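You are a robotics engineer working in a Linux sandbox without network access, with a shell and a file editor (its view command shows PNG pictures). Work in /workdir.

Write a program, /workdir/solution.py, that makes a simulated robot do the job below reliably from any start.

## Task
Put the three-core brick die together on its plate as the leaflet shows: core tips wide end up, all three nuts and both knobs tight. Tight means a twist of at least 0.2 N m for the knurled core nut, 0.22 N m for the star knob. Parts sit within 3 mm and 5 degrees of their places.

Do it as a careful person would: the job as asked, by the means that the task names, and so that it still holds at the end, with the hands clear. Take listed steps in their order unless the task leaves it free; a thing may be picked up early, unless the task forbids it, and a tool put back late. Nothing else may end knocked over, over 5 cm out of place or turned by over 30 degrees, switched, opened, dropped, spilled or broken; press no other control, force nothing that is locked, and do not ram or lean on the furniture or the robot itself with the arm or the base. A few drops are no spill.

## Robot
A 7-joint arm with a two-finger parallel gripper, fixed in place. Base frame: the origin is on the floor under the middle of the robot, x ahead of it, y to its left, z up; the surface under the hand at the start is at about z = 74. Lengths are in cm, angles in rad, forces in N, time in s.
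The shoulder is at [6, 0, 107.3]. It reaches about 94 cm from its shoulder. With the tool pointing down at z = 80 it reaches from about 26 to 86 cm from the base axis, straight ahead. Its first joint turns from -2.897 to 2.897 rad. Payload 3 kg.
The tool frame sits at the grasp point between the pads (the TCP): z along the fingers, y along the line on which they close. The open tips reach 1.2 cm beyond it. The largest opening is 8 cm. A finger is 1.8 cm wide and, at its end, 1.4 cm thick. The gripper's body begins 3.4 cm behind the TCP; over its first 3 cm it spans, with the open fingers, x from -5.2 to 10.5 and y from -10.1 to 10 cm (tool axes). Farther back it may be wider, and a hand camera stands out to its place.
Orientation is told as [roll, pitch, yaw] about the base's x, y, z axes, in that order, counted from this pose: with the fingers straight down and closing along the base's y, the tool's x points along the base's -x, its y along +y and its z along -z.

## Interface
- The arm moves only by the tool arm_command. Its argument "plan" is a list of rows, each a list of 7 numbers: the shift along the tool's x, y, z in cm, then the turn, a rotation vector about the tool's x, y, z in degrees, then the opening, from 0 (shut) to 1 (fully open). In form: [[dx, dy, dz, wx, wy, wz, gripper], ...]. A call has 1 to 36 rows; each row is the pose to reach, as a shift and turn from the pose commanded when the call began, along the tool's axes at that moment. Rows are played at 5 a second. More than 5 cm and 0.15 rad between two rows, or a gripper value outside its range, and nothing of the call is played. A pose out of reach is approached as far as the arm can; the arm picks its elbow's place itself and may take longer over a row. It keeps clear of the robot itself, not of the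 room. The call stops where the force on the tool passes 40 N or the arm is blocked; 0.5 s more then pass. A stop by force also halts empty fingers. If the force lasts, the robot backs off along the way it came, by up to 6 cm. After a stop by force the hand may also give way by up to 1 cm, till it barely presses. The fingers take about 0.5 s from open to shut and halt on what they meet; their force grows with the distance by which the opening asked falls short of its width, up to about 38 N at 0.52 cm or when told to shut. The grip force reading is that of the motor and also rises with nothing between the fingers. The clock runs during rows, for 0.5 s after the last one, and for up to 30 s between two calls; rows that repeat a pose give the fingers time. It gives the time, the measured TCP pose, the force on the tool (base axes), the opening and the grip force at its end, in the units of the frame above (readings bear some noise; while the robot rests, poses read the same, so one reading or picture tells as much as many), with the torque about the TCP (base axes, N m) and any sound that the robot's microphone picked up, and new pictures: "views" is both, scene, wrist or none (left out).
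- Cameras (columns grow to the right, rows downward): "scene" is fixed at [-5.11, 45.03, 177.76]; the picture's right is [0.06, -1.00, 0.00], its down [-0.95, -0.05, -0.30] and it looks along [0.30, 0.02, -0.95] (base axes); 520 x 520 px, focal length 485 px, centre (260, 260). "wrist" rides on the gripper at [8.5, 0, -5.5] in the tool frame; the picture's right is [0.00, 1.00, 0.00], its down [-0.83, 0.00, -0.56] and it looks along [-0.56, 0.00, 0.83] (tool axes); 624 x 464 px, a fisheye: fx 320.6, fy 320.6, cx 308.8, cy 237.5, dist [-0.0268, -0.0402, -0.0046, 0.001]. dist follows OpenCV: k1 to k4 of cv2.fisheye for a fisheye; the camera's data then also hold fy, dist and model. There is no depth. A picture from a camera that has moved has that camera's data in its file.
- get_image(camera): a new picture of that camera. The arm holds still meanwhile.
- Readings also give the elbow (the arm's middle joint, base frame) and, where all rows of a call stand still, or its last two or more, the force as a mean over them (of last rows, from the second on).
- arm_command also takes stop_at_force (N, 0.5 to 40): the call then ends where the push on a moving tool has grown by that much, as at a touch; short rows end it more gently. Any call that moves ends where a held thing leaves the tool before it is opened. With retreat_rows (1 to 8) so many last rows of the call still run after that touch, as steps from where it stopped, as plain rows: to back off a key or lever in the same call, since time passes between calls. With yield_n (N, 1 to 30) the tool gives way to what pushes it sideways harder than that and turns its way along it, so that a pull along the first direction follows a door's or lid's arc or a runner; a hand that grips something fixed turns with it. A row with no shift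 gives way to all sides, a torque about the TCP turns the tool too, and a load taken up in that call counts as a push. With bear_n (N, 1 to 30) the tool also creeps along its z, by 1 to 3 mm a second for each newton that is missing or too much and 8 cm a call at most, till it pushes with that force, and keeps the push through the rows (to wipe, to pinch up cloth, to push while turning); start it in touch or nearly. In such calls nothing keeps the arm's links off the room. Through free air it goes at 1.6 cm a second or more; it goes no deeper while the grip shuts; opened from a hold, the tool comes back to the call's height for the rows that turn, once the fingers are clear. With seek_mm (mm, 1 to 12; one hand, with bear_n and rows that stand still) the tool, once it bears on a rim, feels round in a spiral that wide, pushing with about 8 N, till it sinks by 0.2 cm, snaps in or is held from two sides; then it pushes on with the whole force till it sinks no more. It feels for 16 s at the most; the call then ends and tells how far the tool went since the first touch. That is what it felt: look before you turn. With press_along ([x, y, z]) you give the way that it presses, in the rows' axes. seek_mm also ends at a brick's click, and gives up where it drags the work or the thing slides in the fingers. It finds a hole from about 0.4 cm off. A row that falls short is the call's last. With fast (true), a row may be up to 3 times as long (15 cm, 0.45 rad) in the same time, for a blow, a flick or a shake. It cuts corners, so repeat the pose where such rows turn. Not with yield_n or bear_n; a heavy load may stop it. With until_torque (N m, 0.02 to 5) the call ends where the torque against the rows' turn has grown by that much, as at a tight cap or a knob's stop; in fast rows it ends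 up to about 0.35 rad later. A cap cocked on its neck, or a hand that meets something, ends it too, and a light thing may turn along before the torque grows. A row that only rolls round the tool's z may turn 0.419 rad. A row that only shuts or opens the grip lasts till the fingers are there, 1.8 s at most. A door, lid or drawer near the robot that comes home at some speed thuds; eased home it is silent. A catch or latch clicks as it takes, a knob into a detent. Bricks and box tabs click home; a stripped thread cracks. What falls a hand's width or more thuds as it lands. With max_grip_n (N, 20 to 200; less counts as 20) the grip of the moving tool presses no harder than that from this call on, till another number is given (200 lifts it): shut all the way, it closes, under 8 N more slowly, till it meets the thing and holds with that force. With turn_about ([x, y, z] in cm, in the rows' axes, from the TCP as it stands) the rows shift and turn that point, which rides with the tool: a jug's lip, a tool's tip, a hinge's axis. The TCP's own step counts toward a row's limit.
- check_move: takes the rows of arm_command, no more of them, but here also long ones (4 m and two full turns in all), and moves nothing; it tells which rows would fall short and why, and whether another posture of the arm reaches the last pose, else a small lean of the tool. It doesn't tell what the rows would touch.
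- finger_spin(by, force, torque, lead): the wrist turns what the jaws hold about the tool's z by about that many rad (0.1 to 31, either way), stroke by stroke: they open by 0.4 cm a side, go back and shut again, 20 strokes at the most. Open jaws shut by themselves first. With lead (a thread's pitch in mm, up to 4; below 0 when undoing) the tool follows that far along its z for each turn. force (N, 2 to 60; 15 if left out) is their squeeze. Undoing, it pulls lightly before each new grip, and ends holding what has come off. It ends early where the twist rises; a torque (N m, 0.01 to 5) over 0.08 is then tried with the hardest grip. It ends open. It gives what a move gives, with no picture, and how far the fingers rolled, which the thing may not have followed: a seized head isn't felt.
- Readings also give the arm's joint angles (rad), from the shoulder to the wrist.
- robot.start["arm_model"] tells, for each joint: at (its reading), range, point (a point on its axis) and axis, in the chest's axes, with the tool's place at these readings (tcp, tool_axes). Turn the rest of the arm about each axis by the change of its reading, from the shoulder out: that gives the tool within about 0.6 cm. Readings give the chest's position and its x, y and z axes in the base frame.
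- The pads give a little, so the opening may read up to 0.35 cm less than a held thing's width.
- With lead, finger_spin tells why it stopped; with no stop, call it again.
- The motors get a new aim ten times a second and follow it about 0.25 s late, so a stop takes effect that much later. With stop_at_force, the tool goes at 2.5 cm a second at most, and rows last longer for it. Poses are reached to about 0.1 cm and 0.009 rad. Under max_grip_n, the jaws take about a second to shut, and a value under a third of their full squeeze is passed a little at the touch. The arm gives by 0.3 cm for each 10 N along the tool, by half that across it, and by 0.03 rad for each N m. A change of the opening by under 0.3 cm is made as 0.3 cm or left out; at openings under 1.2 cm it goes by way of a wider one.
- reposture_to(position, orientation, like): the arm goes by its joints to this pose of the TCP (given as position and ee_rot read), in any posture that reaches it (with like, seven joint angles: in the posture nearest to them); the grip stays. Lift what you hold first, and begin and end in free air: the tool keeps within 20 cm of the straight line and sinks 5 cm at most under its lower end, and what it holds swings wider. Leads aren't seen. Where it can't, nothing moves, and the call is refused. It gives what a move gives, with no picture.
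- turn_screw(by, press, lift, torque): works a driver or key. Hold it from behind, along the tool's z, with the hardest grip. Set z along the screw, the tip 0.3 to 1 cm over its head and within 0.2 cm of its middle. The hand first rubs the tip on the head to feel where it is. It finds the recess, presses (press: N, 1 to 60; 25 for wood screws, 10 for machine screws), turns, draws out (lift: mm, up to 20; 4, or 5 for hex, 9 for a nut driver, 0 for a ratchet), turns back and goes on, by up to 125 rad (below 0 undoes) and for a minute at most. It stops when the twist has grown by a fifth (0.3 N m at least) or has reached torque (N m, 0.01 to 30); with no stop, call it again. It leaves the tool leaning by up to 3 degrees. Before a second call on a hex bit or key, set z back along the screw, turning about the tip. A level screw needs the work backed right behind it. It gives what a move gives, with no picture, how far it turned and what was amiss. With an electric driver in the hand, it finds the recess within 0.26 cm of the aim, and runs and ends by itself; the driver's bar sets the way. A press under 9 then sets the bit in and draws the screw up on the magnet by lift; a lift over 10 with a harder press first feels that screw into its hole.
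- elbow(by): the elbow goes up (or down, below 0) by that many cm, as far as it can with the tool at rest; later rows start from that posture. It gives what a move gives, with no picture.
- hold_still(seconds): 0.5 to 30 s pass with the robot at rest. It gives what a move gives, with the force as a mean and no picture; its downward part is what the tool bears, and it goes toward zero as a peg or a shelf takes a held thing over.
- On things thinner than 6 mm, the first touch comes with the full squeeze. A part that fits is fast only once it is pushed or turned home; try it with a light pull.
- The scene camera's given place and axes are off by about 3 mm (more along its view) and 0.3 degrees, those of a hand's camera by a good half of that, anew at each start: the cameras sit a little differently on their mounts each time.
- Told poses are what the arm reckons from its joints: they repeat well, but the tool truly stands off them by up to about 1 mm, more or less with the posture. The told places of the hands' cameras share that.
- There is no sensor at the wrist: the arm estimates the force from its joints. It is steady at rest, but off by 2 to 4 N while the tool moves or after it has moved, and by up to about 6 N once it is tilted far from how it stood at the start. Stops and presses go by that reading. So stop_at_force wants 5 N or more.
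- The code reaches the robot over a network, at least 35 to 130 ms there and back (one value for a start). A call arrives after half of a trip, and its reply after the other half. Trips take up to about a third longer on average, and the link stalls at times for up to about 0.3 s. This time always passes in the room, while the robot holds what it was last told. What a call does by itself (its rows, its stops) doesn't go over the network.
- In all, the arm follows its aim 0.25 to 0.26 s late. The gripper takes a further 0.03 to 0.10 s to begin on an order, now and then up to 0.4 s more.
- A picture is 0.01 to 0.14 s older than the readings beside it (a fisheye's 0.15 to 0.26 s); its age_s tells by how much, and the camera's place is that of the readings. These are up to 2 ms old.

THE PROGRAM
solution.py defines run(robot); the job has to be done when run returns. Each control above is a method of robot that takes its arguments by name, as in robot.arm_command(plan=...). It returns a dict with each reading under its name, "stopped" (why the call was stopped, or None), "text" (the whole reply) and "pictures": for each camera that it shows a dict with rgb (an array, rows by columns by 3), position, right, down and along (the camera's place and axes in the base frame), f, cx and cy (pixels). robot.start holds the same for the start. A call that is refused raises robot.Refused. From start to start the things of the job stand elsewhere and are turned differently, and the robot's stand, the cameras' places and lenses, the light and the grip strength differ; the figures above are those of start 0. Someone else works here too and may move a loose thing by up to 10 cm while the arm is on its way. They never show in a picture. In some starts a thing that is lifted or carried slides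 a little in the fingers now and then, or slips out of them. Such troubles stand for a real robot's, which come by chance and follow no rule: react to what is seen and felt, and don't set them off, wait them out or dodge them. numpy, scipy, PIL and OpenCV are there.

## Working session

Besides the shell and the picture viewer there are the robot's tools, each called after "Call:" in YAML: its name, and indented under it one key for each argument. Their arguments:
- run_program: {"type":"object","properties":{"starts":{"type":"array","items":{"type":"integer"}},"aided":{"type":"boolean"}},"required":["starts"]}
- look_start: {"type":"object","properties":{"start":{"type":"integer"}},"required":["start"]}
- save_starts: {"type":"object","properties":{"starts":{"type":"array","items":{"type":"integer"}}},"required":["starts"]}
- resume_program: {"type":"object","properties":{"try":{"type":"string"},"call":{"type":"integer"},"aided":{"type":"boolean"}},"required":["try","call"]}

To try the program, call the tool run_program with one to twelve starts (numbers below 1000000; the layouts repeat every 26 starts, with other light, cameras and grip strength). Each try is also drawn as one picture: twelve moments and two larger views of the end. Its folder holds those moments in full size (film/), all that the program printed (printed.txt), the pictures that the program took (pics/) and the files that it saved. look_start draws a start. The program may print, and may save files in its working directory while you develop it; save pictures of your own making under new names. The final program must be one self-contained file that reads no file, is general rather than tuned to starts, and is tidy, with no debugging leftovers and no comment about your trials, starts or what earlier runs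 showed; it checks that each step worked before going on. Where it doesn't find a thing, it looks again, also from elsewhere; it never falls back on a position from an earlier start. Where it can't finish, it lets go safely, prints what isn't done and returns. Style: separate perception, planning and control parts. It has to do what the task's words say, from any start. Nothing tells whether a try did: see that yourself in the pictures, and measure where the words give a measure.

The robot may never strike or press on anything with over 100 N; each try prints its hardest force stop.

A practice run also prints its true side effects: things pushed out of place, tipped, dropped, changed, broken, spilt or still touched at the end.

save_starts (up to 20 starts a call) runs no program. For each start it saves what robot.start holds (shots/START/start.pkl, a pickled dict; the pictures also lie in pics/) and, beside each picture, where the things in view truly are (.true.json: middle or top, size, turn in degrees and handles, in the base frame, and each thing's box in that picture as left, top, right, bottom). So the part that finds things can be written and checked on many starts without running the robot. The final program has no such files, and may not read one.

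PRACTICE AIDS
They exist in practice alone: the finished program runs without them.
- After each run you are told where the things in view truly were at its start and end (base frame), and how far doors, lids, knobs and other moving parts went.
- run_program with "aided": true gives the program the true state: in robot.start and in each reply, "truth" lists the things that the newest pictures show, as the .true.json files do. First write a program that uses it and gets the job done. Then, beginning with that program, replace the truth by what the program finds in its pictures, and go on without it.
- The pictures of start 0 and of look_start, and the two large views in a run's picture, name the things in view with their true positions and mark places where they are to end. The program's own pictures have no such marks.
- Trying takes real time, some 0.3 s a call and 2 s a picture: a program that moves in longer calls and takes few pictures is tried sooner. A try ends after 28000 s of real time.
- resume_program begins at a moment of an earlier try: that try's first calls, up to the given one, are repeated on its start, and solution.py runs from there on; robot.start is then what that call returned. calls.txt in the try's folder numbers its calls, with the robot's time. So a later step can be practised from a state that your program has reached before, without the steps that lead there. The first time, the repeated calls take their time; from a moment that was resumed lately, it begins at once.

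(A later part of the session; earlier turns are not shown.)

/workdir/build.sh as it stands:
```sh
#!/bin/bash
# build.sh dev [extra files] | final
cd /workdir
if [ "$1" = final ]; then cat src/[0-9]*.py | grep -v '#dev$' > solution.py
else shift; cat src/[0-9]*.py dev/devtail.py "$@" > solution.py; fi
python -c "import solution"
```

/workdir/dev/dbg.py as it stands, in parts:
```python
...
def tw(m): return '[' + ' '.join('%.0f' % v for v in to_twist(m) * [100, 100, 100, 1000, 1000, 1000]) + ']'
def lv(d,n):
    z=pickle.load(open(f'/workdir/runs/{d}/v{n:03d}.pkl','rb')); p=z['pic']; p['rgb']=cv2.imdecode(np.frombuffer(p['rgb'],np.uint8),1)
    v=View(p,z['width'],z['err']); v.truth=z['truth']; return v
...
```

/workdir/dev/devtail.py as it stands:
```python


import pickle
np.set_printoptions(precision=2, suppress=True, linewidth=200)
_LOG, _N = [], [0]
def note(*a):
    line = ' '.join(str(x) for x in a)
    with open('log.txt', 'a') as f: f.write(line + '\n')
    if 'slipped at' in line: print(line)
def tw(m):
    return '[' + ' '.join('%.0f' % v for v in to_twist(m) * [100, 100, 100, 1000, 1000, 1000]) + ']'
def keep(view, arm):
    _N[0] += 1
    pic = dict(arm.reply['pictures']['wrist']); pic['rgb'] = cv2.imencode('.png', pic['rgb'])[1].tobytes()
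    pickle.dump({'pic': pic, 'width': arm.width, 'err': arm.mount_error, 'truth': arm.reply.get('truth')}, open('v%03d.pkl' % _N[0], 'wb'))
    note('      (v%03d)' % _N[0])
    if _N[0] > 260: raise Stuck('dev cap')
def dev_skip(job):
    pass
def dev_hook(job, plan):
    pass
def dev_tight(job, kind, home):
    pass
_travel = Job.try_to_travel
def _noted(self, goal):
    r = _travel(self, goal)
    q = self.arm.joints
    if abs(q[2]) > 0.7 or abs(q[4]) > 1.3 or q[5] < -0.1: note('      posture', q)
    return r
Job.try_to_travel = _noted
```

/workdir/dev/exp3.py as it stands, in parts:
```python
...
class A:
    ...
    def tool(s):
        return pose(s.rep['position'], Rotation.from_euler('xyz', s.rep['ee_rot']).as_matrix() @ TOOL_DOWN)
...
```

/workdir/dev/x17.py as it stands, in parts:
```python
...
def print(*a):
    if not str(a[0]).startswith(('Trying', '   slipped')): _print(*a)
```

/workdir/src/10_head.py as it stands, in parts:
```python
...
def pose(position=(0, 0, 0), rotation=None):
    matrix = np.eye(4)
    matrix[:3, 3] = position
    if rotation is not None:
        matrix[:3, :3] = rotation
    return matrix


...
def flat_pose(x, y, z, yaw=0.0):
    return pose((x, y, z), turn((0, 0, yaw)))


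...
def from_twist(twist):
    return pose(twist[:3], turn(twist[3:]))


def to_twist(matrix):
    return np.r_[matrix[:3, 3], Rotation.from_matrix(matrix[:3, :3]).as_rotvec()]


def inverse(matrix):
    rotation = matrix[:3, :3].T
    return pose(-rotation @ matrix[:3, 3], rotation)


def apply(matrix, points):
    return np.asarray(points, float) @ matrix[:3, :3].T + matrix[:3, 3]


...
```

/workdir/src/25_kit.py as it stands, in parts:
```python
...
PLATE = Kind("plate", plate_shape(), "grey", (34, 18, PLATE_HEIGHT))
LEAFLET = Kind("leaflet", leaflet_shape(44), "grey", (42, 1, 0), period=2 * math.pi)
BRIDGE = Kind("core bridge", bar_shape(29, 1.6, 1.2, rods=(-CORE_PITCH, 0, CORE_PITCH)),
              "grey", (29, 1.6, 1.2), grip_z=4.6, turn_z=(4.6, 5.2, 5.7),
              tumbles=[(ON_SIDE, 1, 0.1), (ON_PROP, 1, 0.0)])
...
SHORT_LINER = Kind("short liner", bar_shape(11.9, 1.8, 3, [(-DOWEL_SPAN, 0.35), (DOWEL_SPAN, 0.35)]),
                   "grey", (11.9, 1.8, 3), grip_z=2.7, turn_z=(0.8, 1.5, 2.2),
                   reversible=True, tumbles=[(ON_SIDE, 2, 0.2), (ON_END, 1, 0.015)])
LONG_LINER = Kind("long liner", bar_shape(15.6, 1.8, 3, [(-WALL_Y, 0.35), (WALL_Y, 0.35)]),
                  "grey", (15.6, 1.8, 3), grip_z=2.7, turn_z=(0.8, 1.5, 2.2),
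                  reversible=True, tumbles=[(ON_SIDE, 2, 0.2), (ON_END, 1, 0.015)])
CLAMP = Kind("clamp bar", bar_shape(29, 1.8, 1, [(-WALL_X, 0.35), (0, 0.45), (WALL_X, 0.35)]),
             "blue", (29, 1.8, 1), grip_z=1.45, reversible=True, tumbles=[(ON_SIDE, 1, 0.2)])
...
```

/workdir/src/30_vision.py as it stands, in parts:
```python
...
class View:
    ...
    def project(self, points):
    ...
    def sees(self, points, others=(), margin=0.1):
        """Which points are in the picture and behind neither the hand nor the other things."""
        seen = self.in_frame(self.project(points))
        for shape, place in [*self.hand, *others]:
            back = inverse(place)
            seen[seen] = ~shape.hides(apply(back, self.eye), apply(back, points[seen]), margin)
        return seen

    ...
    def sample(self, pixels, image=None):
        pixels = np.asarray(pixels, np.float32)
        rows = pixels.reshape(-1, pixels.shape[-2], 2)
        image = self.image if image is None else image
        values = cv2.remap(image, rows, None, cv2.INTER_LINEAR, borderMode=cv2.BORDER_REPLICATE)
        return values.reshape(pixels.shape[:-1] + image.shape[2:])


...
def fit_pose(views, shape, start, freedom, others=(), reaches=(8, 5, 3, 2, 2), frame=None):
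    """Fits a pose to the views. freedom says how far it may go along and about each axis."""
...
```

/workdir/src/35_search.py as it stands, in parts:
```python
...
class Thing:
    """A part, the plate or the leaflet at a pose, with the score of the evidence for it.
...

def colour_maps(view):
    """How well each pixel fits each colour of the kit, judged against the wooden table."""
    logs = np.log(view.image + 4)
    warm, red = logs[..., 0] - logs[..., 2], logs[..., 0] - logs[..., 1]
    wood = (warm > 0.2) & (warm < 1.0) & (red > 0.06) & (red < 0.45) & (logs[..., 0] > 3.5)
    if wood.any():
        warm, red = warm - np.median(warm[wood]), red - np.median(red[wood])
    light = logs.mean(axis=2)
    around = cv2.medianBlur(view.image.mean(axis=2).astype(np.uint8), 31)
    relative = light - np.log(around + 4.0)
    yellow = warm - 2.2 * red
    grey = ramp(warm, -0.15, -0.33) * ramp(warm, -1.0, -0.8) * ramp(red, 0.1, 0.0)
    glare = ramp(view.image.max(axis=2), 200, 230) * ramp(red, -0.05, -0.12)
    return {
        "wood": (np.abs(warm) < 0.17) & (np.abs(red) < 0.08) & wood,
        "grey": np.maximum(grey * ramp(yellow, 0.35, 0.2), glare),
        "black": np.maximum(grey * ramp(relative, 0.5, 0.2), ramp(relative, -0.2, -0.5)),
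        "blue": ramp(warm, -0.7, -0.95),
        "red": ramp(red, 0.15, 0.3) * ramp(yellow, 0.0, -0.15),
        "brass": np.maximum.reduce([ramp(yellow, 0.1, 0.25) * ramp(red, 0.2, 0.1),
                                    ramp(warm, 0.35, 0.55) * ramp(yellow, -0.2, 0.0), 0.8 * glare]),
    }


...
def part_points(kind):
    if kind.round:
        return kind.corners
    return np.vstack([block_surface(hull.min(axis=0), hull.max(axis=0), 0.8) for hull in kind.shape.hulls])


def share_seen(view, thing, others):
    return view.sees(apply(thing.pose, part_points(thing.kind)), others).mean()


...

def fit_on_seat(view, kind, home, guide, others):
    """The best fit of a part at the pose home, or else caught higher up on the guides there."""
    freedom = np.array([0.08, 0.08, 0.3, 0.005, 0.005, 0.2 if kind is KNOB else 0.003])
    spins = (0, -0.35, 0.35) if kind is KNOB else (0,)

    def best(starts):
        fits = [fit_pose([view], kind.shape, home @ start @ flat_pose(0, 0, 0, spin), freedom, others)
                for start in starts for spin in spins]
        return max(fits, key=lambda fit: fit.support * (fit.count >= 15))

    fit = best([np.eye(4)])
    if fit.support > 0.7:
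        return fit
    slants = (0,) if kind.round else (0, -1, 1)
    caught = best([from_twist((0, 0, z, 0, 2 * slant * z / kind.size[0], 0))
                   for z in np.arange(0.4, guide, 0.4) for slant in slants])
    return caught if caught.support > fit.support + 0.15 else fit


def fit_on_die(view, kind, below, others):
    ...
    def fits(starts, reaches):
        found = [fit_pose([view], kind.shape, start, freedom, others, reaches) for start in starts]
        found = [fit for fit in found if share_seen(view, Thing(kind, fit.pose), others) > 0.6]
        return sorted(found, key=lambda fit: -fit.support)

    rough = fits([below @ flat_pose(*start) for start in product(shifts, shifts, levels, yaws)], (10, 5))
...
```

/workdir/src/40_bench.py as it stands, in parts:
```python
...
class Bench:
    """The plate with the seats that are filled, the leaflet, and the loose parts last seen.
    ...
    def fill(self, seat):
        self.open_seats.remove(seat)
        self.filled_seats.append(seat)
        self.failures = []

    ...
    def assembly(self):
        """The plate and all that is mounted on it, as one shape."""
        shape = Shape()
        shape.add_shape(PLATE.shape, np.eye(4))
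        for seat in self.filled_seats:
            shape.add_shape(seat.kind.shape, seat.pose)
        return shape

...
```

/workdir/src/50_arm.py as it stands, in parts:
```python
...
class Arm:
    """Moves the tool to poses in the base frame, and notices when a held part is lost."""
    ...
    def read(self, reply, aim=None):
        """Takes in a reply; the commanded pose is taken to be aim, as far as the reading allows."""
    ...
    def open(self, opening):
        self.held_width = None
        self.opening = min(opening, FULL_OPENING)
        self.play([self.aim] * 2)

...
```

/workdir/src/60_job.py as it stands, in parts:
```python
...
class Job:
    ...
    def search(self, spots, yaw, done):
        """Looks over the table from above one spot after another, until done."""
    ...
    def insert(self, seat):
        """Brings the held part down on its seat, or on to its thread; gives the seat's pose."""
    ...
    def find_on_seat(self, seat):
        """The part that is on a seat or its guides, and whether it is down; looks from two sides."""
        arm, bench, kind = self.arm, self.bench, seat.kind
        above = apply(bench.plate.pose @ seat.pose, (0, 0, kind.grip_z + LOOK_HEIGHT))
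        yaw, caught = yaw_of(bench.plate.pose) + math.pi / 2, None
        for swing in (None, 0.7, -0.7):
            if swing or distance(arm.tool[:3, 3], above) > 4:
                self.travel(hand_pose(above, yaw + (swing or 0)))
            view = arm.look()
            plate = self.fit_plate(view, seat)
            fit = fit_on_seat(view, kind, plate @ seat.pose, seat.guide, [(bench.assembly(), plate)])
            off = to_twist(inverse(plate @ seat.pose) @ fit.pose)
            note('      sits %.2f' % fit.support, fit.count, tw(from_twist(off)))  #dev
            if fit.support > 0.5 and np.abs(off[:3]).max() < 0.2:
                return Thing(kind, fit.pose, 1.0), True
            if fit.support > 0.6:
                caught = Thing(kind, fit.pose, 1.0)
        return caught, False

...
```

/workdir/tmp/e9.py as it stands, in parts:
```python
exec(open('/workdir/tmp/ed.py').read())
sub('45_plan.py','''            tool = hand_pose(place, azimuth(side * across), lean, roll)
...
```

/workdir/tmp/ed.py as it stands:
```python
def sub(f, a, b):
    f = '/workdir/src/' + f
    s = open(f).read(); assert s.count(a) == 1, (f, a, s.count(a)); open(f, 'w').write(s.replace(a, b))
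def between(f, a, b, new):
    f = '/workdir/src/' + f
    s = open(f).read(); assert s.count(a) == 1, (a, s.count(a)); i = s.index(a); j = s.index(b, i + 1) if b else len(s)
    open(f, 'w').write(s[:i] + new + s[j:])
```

```bash
cd /workdir; python - <<'E'
exec(open('/workdir/tmp/ed.py').read())
sub('src/35_search.py','def colour_maps(view):','@lru_cache(maxsize=2)\ndef colour_maps(view):')
sub('src/35_search.py','def fit_on_seat(view, kind, home, guide, others):','''def is_phantom(view, kind, fit):
    """Whether a clamp bar's outline on the die holds no blue, and so only follows the liners' edges."""
    if kind is not CLAMP:
        return False
    points = apply(fit.pose, part_points(kind))
    points = points[view.sees(points)]
    return not len(points) or view.sample(view.project(points), colour_maps(view)[kind.colour]).mean() < 0.1


def fit_on_seat(view, kind, home, guide, others):''')
sub('src/35_search.py','''key=lambda fit: fit.support * (fit.count >= 15))

    fit = best([np.eye(4)])
    if fit.support > 0.7:
        return fit
''','''key=support)

    fit = best([np.eye(4)])
    if support(fit) > 0.7:
        return fit
''')
sub('src/35_search.py','''    def best(starts):
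        fits = [fit_pose([view], kind.shape, home @ start''','''    def support(fit):
        return fit.support * (fit.count >= 15 and not is_phantom(view, kind, fit))

    def best(starts):
        fits = [fit_pose([view], kind.shape, home @ start''')
sub('src/35_search.py','''    return caught if caught.support > fit.support + 0.15 else fit
''','''    fit = caught if support(caught) > support(fit) + 0.15 else fit
    return fit if support(fit) else None
''')
sub('src/35_search.py','''"""The best fit of a part at the pose home, or else caught higher up on the guides there."""''','''"""The best fit of a part at the pose home, or else caught higher up on the guides there; or None."""''')
sub('src/35_search.py','''        found = [fit for fit in found if share_seen(view, Thing(kind, fit.pose), others) > 0.6]
''','''        found = [fit for fit in found
                 if share_seen(view, Thing(kind, fit.pose), others) > 0.6 and not is_phantom(view, kind, fit)]
''')
sub('src/60_job.py','''            off = to_twist(inverse(plate @ seat.pose) @ fit.pose)
''','''            if fit is None:
                continue
            off = to_twist(inverse(plate @ seat.pose) @ fit.pose)
''')
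E
sed -n '/^def is_phantom/,$p' src/35_search.py; grep -n "colour_maps" src/*.py; grep -h "sits" runs/04[34]_*/log.txt runs/03[89]_*/log.txt runs/04[01]_*/log.txt 2>/dev/null | awk '$2>0.5{print $3}' | sort -n | head -3; grep -n -A28 "^def fit_pose" src/30_vision.py
```

```text
src/35_search.py:45:def colour_maps(view):
src/35_search.py:71:    wood = cv2.medianBlur(colour_maps(view)["wood"].astype(np.uint8), 7)
src/35_search.py:222:    colours, clear = colour_maps(view), view.clear_pixels(others, TABLE_Z)
src/35_search.py:253:    likeness = np.where(clear, colour_maps(view)["grey"], UNKNOWN)
73
73
74
163:def fit_pose(views, shape, start, freedom, others=(), reaches=(8, 5, 3, 2, 2), frame=None):
164-    """Fits a pose to the views. freedom says how far it may go along and about each axis."""
165-    frame = start if frame is None else frame
166-    inner = inverse(frame) @ start
167-    prior = np.diag(1 / np.maximum(freedom, 1e-5) ** 2)
168-    twist = np.zeros(6)
169-    for reach in reaches:
170-        place = frame @ from_twist(twist) @ inner
171-        matches = [match_edges(view, shape, place, others, reach) for view in views]
172-        for _ in range(3):
173-            moved = frame @ from_twist(twist)
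174-            normal, pull = prior.copy(), -prior @ twist
175-            for edges in matches:
176-                misses, slopes = edges.misses(moved @ inner)
177-                rows = by_twist(slopes, apply(moved @ inner, edges.local), moved)
178-                weighted = rows.T * robust_weights(edges, misses, reach)
179-                normal += weighted @ rows
180-                pull -= weighted @ misses
181-            twist += np.linalg.solve(normal, pull)
182-    place = frame @ from_twist(twist) @ inner
183-    matches = [match_edges(view, shape, place, others, 2) for view in views]
184-    found = np.concatenate([edges.strength * (np.abs(edges.offsets) < 1.0) for edges in matches])
185-    support = float(found.mean()) if len(found) else 0.0
186-    return Fit(place, support, len(found), matches)
187-
188-
189-def calibrate_mount(views, shape, place, others=()):
190-    """Finds how the wrist camera sits on its mount from views of one thing at several headings."""
191-    freedom = np.array([2, 2, 0.05, 0.001, 0.001, 0.1, 0.2, 0.2, 0.2, 0.004, 0.004, 0.004])Traceback (most recent call last):
  File "<stdin>", line 2, in <module>
  File "<string>", line 3, in sub
FileNotFoundError: [Errno 2] No such file or directory: '/workdir/src/src/35_search.py'
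```

```bash
cd /workdir; python - <<'E'
exec(open('/workdir/tmp/ed.py').read())
S='35_search.py'
sub(S,'def colour_maps(view):','@lru_cache(maxsize=2)\ndef colour_maps(view):')
sub(S,'def fit_on_seat(view, kind, home, guide, others):','''def is_phantom(view, kind, fit):
    """Whether a clamp bar's outline on the die holds no blue, and so only follows the liners' edges."""
    if kind is not CLAMP:
        return False
    points = apply(fit.pose, part_points(kind))
    points = points[view.sees(points)]
    return not len(points) or view.sample(view.project(points), colour_maps(view)[kind.colour]).mean() < 0.1


def fit_on_seat(view, kind, home, guide, others):''')
sub(S,'''key=lambda fit: fit.support * (fit.count >= 15))

    fit = best([np.eye(4)])
    if fit.support > 0.7:
        return fit
''','''key=support)

    fit = best([np.eye(4)])
    if support(fit) > 0.7:
        return fit
''')
sub(S,'''    def best(starts):
        fits = [fit_pose([view], kind.shape, home @ start''','''    def support(fit):
        return fit.support * (fit.count >= 15 and not is_phantom(view, kind, fit))

    def best(starts):
        fits = [fit_pose([view], kind.shape, home @ start''')
sub(S,'''    return caught if caught.support > fit.support + 0.15 else fit
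''','''    fit = caught if support(caught) > support(fit) + 0.15 else fit
    return fit if support(fit) else None
''')
sub(S,'''"""The best fit of a part at the pose home, or else caught higher up on the guides there."""''','''"""The best fit of a part at the pose home, or else caught higher up on the guides there; or None."""''')
sub(S,'''        found = [fit for fit in found if share_seen(view, Thing(kind, fit.pose), others) > 0.6]
''','''        found = [fit for fit in found
                 if share_seen(view, Thing(kind, fit.pose), others) > 0.6 and not is_phantom(view, kind, fit)]
''')
sub('60_job.py','''            off = to_twist(inverse(plate @ seat.pose) @ fit.pose)
''','''            if fit is None:
                continue
            off = to_twist(inverse(plate @ seat.pose) @ fit.pose)
''')
E
sed -n '/^def is_phantom/,$p' src/35_search.py
cat > tmp/t_ph2.py <<'E'
import sys,re; sys.path.insert(0,'/workdir/dev')
from dbg import *
for d in sorted(glob.glob('runs/044_start*')):
    L=open(d+'/log.txt').read().split('\n')
    m=re.search(r'plate \[([^\]]*)\]$',[l for l in L if l.startswith('leaflet')][0]); P=from_twist(np.array(m.group(1).split(),float))
    b=Bench(Thing(PLATE,P),Thing(LEAFLET,P@flat_pose(0,21,0)))
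    for s in list(b.open_seats):
        if s.kind in (BRIDGE,SHORT_LINER,LONG_LINER): b.fill(s)
    on=False;out=[];n=0
    for l in L:
        if 'dropped for' in l: on=True
        m=re.search(r'\(v(\d+)\)',l)
        if m: v=int(m.group(1))
        m=re.search(r'sits (\S+) \d+ \[(.*)\]',l)
        if m and on and float(m.group(1))>0.5 and n<3:
            view=lv(d[5:],v); n+=1
            side=np.sign(apply(inverse(P),view.tool[:3,3])[1])
            seat=[s for s in b.open_seats if s.kind is CLAMP and s.pose[1,3]*side>0][0]
            f=fit_on_seat(view,CLAMP,P@seat.pose,seat.guide,[(b.assembly(),P)])
            out.append('%s %s -> %s'%(m.group(1),m.group(2).split()[2],f and ('%.2f'%f.support,tw(inverse(P@seat.pose)@f.pose))))
    print(d[5:],out,flush=True)
E
time python tmp/t_ph2.py
```

```text
def is_phantom(view, kind, fit):
    """Whether a clamp bar's outline on the die holds no blue, and so only follows the liners' edges."""
    if kind is not CLAMP:
        return False
    points = apply(fit.pose, part_points(kind))
    points = points[view.sees(points)]
    return not len(points) or view.sample(view.project(points), colour_maps(view)[kind.colour]).mean() < 0.1


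def fit_on_seat(view, kind, home, guide, others):
    """The best fit of a part at the pose home, or else caught higher up on the guides there; or None."""
    freedom = np.array([0.08, 0.08, 0.3, 0.005, 0.005, 0.2 if kind is KNOB else 0.003])
    spins = (0, -0.35, 0.35) if kind is KNOB else (0,)

    def support(fit):
        return fit.support * (fit.count >= 15 and not is_phantom(view, kind, fit))

    def best(starts):
        fits = [fit_pose([view], kind.shape, home @ start @ flat_pose(0, 0, 0, spin), freedom, others)
                for start in starts for spin in spins]
        return max(fits, key=support)

    fit = best([np.eye(4)])
    if support(fit) > 0.7:
        return fit
    slants = (0,) if kind.round else (0, -1, 1)
    caught = best([from_twist((0, 0, z, 0, 2 * slant * z / kind.size[0], 0))
                   for z in np.arange(0.4, guide, 0.4) for slant in slants])
    fit = caught if support(caught) > support(fit) + 0.15 else fit
    return fit if support(fit) else None


def fit_on_die(view, kind, below, others):
    """A part that has dropped over the level pose below and has stayed on top of the die, or None."""
    freedom = np.array([0.6, 0.6, 0.5, 0.15, 0.15 if kind.round else 0.08, 0.15 * bool(kind.period)])
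    levels = PLATE_HEIGHT + np.array([0, DOWEL_HEIGHT, 3, 4])
    shifts, yaws = np.arange(-2, 2.1, 1), (0,) if kind.round else (0, -0.2, 0.2)

    def fits(starts, reaches):
        found = [fit_pose([view], kind.shape, start, freedom, others, reaches) for start in starts]
        found = [fit for fit in found
                 if share_seen(view, Thing(kind, fit.pose), others) > 0.6 and not is_phantom(view, kind, fit)]
        return sorted(found, key=lambda fit: -fit.support)

    rough = fits([below @ flat_pose(*start) for start in product(shifts, shifts, levels, yaws)], (10, 5))
    best = fits([fit.pose for fit in rough[:8]], (6, 4, 3, 2, 2))
    note('      on die', [(round(fit.support, 2), fit.count, tw(inverse(below) @ fit.pose)) for fit in best[:3]])  #dev
    if best and best[0].support > 0.62 and best[0].pose[2, 3] > TABLE_Z + 1.5:
        return Thing(kind, best[0].pose, 1.0)
    return None


044_start0 ["0.92 -1 -> ('0.92', '[0 2 -0 0 1 -2]')", "0.97 6 -> ('0.96', '[1 8 6 -0 0 0]')", "0.97 3 -> ('0.96', '[2 6 4 -0 -1 -1]')"]
044_start13 ['0.84 -83 -> None', '0.63 -62 -> None', "0.89 1 -> ('0.88', '[4 -7 -2 0 -1 -2]')"]
044_start14 ["0.89 0 -> ('0.89', '[-1 -2 2 1 -0 0]')", "0.88 8 -> ('0.89', '[0 -3 7 0 0 -0]')"]
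044_start15 ['0.79 -76 -> None', '0.80 -78 -> None', '0.76 -76 -> None']
044_start17 ["1.00 4 -> ('1.00', '[-1 4 10 -0 1 -1]')", "0.96 6 -> ('0.96', '[-1 4 9 -0 1 -1]')"]
044_start18 ["0.95 4 -> ('0.96', '[-0 5 6 -0 1 -2]')", "0.97 8 -> ('0.97', '[-0 1 11 0 0 2]')"]
044_start20 ["0.99 11 -> ('0.99', '[1 -3 11 0 -1 -2]')"]
044_start24 ['0.54 -53 -> None', "0.63 127 -> ('0.60', '[-6 -2 128 2 109 0]')", "0.88 148 -> ('0.86', '[-2 -13 147 0 18 -14]')"]
044_start3 ["0.93 4 -> ('0.93', '[1 -1 1 0 -1 -2]')", "0.95 4 -> ('0.97', '[-0 2 2 -0 1 -2]')"]
044_start5 ['0.76 -71 -> None', '0.74 -71 -> None', '0.59 -54 -> None']
044_start6 ["0.98 7 -> ('0.98', '[-0 7 10 -0 1 -1]')", "0.97 7 -> ('0.98', '[-1 5 9 -0 1 -1]')"]
044_start7 ['0.76 -73 -> None', '0.74 -76 -> None', '0.75 -76 -> None']
real	0m6.384s
user	0m6.567s
sys	0m0.055s
```

```bash
cd /workdir; ./build.sh final; awk 'length>120{print FILENAME": "FNR}' solution.py; grep -n -E "note\(|dev_|#dev|pickle|open\(['\"]|truth" solution.py; python -m pyflakes solution.py 2>&1 | head; wc -l solution.py; sed -n 1,45p solution.py; cat src/50_arm.py | grep -v '#dev$'; diff tmp/solution_042.py solution.py | grep -c '^[<>]'
```

```text
python3.13: No module named pyflakes
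2107 solution.py
"""Assembles the three-core brick die in the order of its leaflet.

Perception fits edge models of the plate and the parts to the pictures, planning
chooses parts, grips and paths, and control moves the arm and checks each step.
Lengths are in cm, angles in rad, forces in N; a pose is a 4 x 4 matrix.
"""
import math
from contextlib import suppress
from dataclasses import dataclass
from functools import lru_cache
from itertools import chain, islice, product

import cv2
import numpy as np
from scipy.spatial.transform import Rotation

# =============================================================================
# Poses
# =============================================================================

TOOL_DOWN = np.diag([-1.0, 1.0, -1.0])


def pose(position=(0, 0, 0), rotation=None):
    matrix = np.eye(4)
    matrix[:3, 3] = position
    if rotation is not None:
        matrix[:3, :3] = rotation
    return matrix


def turn(vector):
    return Rotation.from_rotvec(vector).as_matrix()


def flat_pose(x, y, z, yaw=0.0):
    return pose((x, y, z), turn((0, 0, yaw)))


def hand_pose(position, yaw, lean=0.0, roll=0.0):
    """The tool pointing down, its camera looking along yaw, its fingers leaning towards the camera."""
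    return pose(position, turn((0, 0, yaw)) @ turn((roll, 0, 0)) @ turn((0, lean, 0)) @ TOOL_DOWN)


def from_twist(twist):
# =============================================================================
# Control: the arm
# =============================================================================

AIM_SLACK = np.array([0.06, 0.06, 0.06, 0.005, 0.005, 0.005])
ROWS_PER_CALL = 36
THREAD_PITCH_MM = 1.25
SEATED_TORQUE, FULL_TORQUE = 0.3, 0.45
LAST_STROKES = 9
USUAL_POSTURE, USUAL_REACH = (-0.35, 0.0, 2.5, 0.0, 1.0, 0.0), 42.0


class Setback(Exception):
    """A step went wrong in a way that a fresh look and another try may mend."""


class Slipped(Setback):
    """The part is no longer between the fingers."""


class Askew(Setback):
    """The part has to be put down and gripped afresh."""


class Stuck(Exception):
    """The job cannot go on."""


class Arm:
    """Moves the tool to poses in the base frame, and notices when a held part is lost."""

    def __init__(self, robot):
        self.robot = robot
        self.opening = FULL_OPENING
        self.held_width = None
        self.mount_error = np.zeros(6)
        self.read(robot.start)

    def read(self, reply, aim=None):
        """Takes in a reply; the commanded pose is taken to be aim, as far as the reading allows."""
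        rotation = Rotation.from_euler("xyz", reply["ee_rot"]).as_matrix()
        self.tool = pose(reply["position"], rotation @ TOOL_DOWN)
        self.width = reply["gripper_width"]
        self.joints = reply["joint angles"]
        self.aim = self.tool
        if aim is not None and not reply["stopped"]:
            gap = to_twist(inverse(self.tool) @ aim)
            self.aim = self.tool @ from_twist(gap.clip(-AIM_SLACK, AIM_SLACK))
        if self.held_width and self.width < 0.5 * self.held_width:
            self.held_width = None
            raise Slipped("the part slipped out of the fingers")
        return reply

    @property
    def yaw(self):
        return hand_angles(self.tool)[0]

    @property
    def wrist_turn(self):
        return wrap(wrist_turn(self.tool) + self.joints[6]) - self.joints[6]

    @property
    def wound(self):
        """Whether the shoulder or the wrist is flipping over, which runs a joint against its end."""
        return abs(self.joints[2]) > 1.3 or abs(self.joints[4]) > 1.8 or self.joints[5] < -0.5

    def play(self, poses, **options):
        twists = [to_twist(inverse(self.aim) @ p) for p in poses]
        share = self.opening / FULL_OPENING
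        plan = [[*t[:3].tolist(), *np.degrees(t[3:]).tolist(), float(share)] for t in twists]
        try:
            return self.read(self.robot.arm_command(plan=plan, **options), poses[-1])
        except self.robot.Refused as refusal:
            raise Setback(f"a move was refused ({refusal})") from refusal

    def move(self, poses, step, **options):
        """Goes through the poses in straight lines; tells whether nothing stopped the arm."""
        rows, last = [], self.aim
        for goal in poses:
            twist = to_twist(inverse(last) @ goal)
            size = max(np.linalg.norm(twist[:3]) / step, np.linalg.norm(twist[3:]) / 0.145)
            count = max(1, math.ceil(size))
            rows += [not_too_near(last @ from_twist(twist * (k + 1) / count)) for k in range(count)]
            last = goal
        while rows:
            turns = [np.linalg.norm(to_twist(inverse(self.aim) @ row)[3:]) for row in rows[:ROWS_PER_CALL]]
            count = next((k for k, angle in enumerate(turns) if angle > 2.9), len(turns))
            if self.play(rows[:count], **options)["stopped"]:
                self.play([self.aim] * 2)
                return False
            if self.miss(rows[count - 1]) > 1.5:
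                return False
            rows = rows[count:]
        return True

    def miss(self, goal):
        """How far the tool is from a pose, a turn counting by its sweep at 10 cm."""
        gap = to_twist(inverse(self.tool) @ goal)
        return max(np.linalg.norm(gap[:3]), 10 * np.linalg.norm(gap[3:]))

    def rise(self, height):
        return self.move([raised(self.aim, min(height, 1.0)), raised(self.aim, height)], 2.0)

    def unwind(self):
        """Goes back to the usual posture, high up and near the shoulder, where nothing is in the way."""
        away = bearing(self.tool[:3, 3])
        place, above = SHOULDER + USUAL_REACH * heading(away), raised(self.aim, max(1.0, 100 - self.aim[2, 3]))
        self.move([above, pose(place, above[:3, :3])], 2.0)
        with suppress(self.robot.Refused):
            self.read(self.robot.reposture_to(position=place.tolist(), orientation=[0, 0, away],
                                              like=[away, *USUAL_POSTURE]))

    def open(self, opening):
        self.held_width = None
        self.opening = min(opening, FULL_OPENING)
        self.play([self.aim] * 2)

    def shut(self):
        self.opening = 0.0
        self.play([self.aim] * 3)
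        self.held_width = self.width

    def feel_in(self):
        """Presses the held part on and feels round until it sinks."""
        self.play([self.aim] * 3, bear_n=12, seek_mm=4)
        self.aim = self.tool

    def screw(self):
        """Screws on what is between the jaws for a while, and ends open; tells whether it has met its stop."""
        self.held_width = None
        reply = self.read(self.robot.finger_spin(by=31, force=40, torque=SEATED_TORQUE, lead=THREAD_PITCH_MM))
        self.opening = min(self.width, FULL_OPENING)
        return "rose to the torque" in (reply["stopped"] or "")

    def twist(self, torque):
        """One slow stroke with the hardest grip, and back with open jaws; tells whether it met the torque."""
        opening, start = self.opening, self.aim
        self.shut()
        reply = self.play([self.aim @ flat_pose(0, 0, 0, 0.05 * k) for k in range(1, 25)], until_torque=torque)
        self.open(opening)
        self.move([start], 0.5)
        return "torque" in (reply["stopped"] or "")

    def pull_tight(self):
        """Twists until the full torque is met twice running; pads that slip still gain a little with each stroke."""
        met = False
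        for _ in range(LAST_STROKES):
            met_before, met = met, self.twist(FULL_TORQUE)
            if met and met_before:
                return

    def look(self):
        reply = self.play([self.aim] * 2, views="wrist")
        view = View(reply["pictures"]["wrist"], self.width, self.mount_error)
        return view


102
```

```bash
cd /workdir; tail -8 src/50_arm.py; python - <<'E'
import re
s=open('/workdir/src/50_arm.py').read()
s2=re.sub(r'        view = (View\(reply\["pictures"\]\["wrist"\], self.width, self.mount_error\))\n.*#dev\n        return view\n', r'        return \1\n', s)
assert s2!=s; open('/workdir/src/50_arm.py','w').write(s2)
open('/workdir/dev/devtail.py','a').write('''_plain_look = Arm.look
def _kept_look(self):
    view = _plain_look(self); keep(view, self); return view
Arm.look = _kept_look
''')
E
./build.sh final; python - <<'E'
import ast,re
s=open('/workdir/solution.py').read(); t=ast.parse(s)
names=set()
for n in ast.walk(t):
    if isinstance(n,(ast.FunctionDef,ast.ClassDef)): names.add(n.name)
for n in t.body:
    if isinstance(n,ast.Assign):
        for x in ast.walk(n):
            if isinstance(x,ast.Name) and isinstance(x.ctx,ast.Store): names.add(x.id)
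    if isinstance(n,(ast.Import,ast.ImportFrom)):
        for a in n.names: names.add(a.asname or a.name)
print('unused',[n for n in names if len(re.findall(r'\b'+n+r'\b',s))<2])
for f in ast.walk(t):
    if isinstance(f,ast.FunctionDef):
        st={x.id for x in ast.walk(f) if isinstance(x,ast.Name) and isinstance(x.ctx,ast.Store)}
        ld={x.id for x in ast.walk(f) if isinstance(x,ast.Name) and isinstance(x.ctx,ast.Load)}
        u=st-ld-{'_'}
        if u: print(f.name,u)
import builtins,solution
for x in ast.walk(t):
    pass
allst={x.id for x in ast.walk(t) if isinstance(x,ast.Name) and isinstance(x.ctx,ast.Store)}|{a.arg for a in ast.walk(t) if isinstance(a,ast.arg)}|names|{h.name for h in ast.walk(t) if isinstance(h,ast.ExceptHandler)}
print('undefined',{x.id for x in ast.walk(t) if isinstance(x,ast.Name)}-allst-set(dir(builtins)))
E
cp solution.py tmp/solution_045.py; cp -r src tmp/src_bak_045
```

```text
    def look(self):
        reply = self.play([self.aim] * 2, views="wrist")
        view = View(reply["pictures"]["wrist"], self.width, self.mount_error)
        keep(view, self)  #dev
        return view


unused ['__post_init__', 'run']
undefined set()
```

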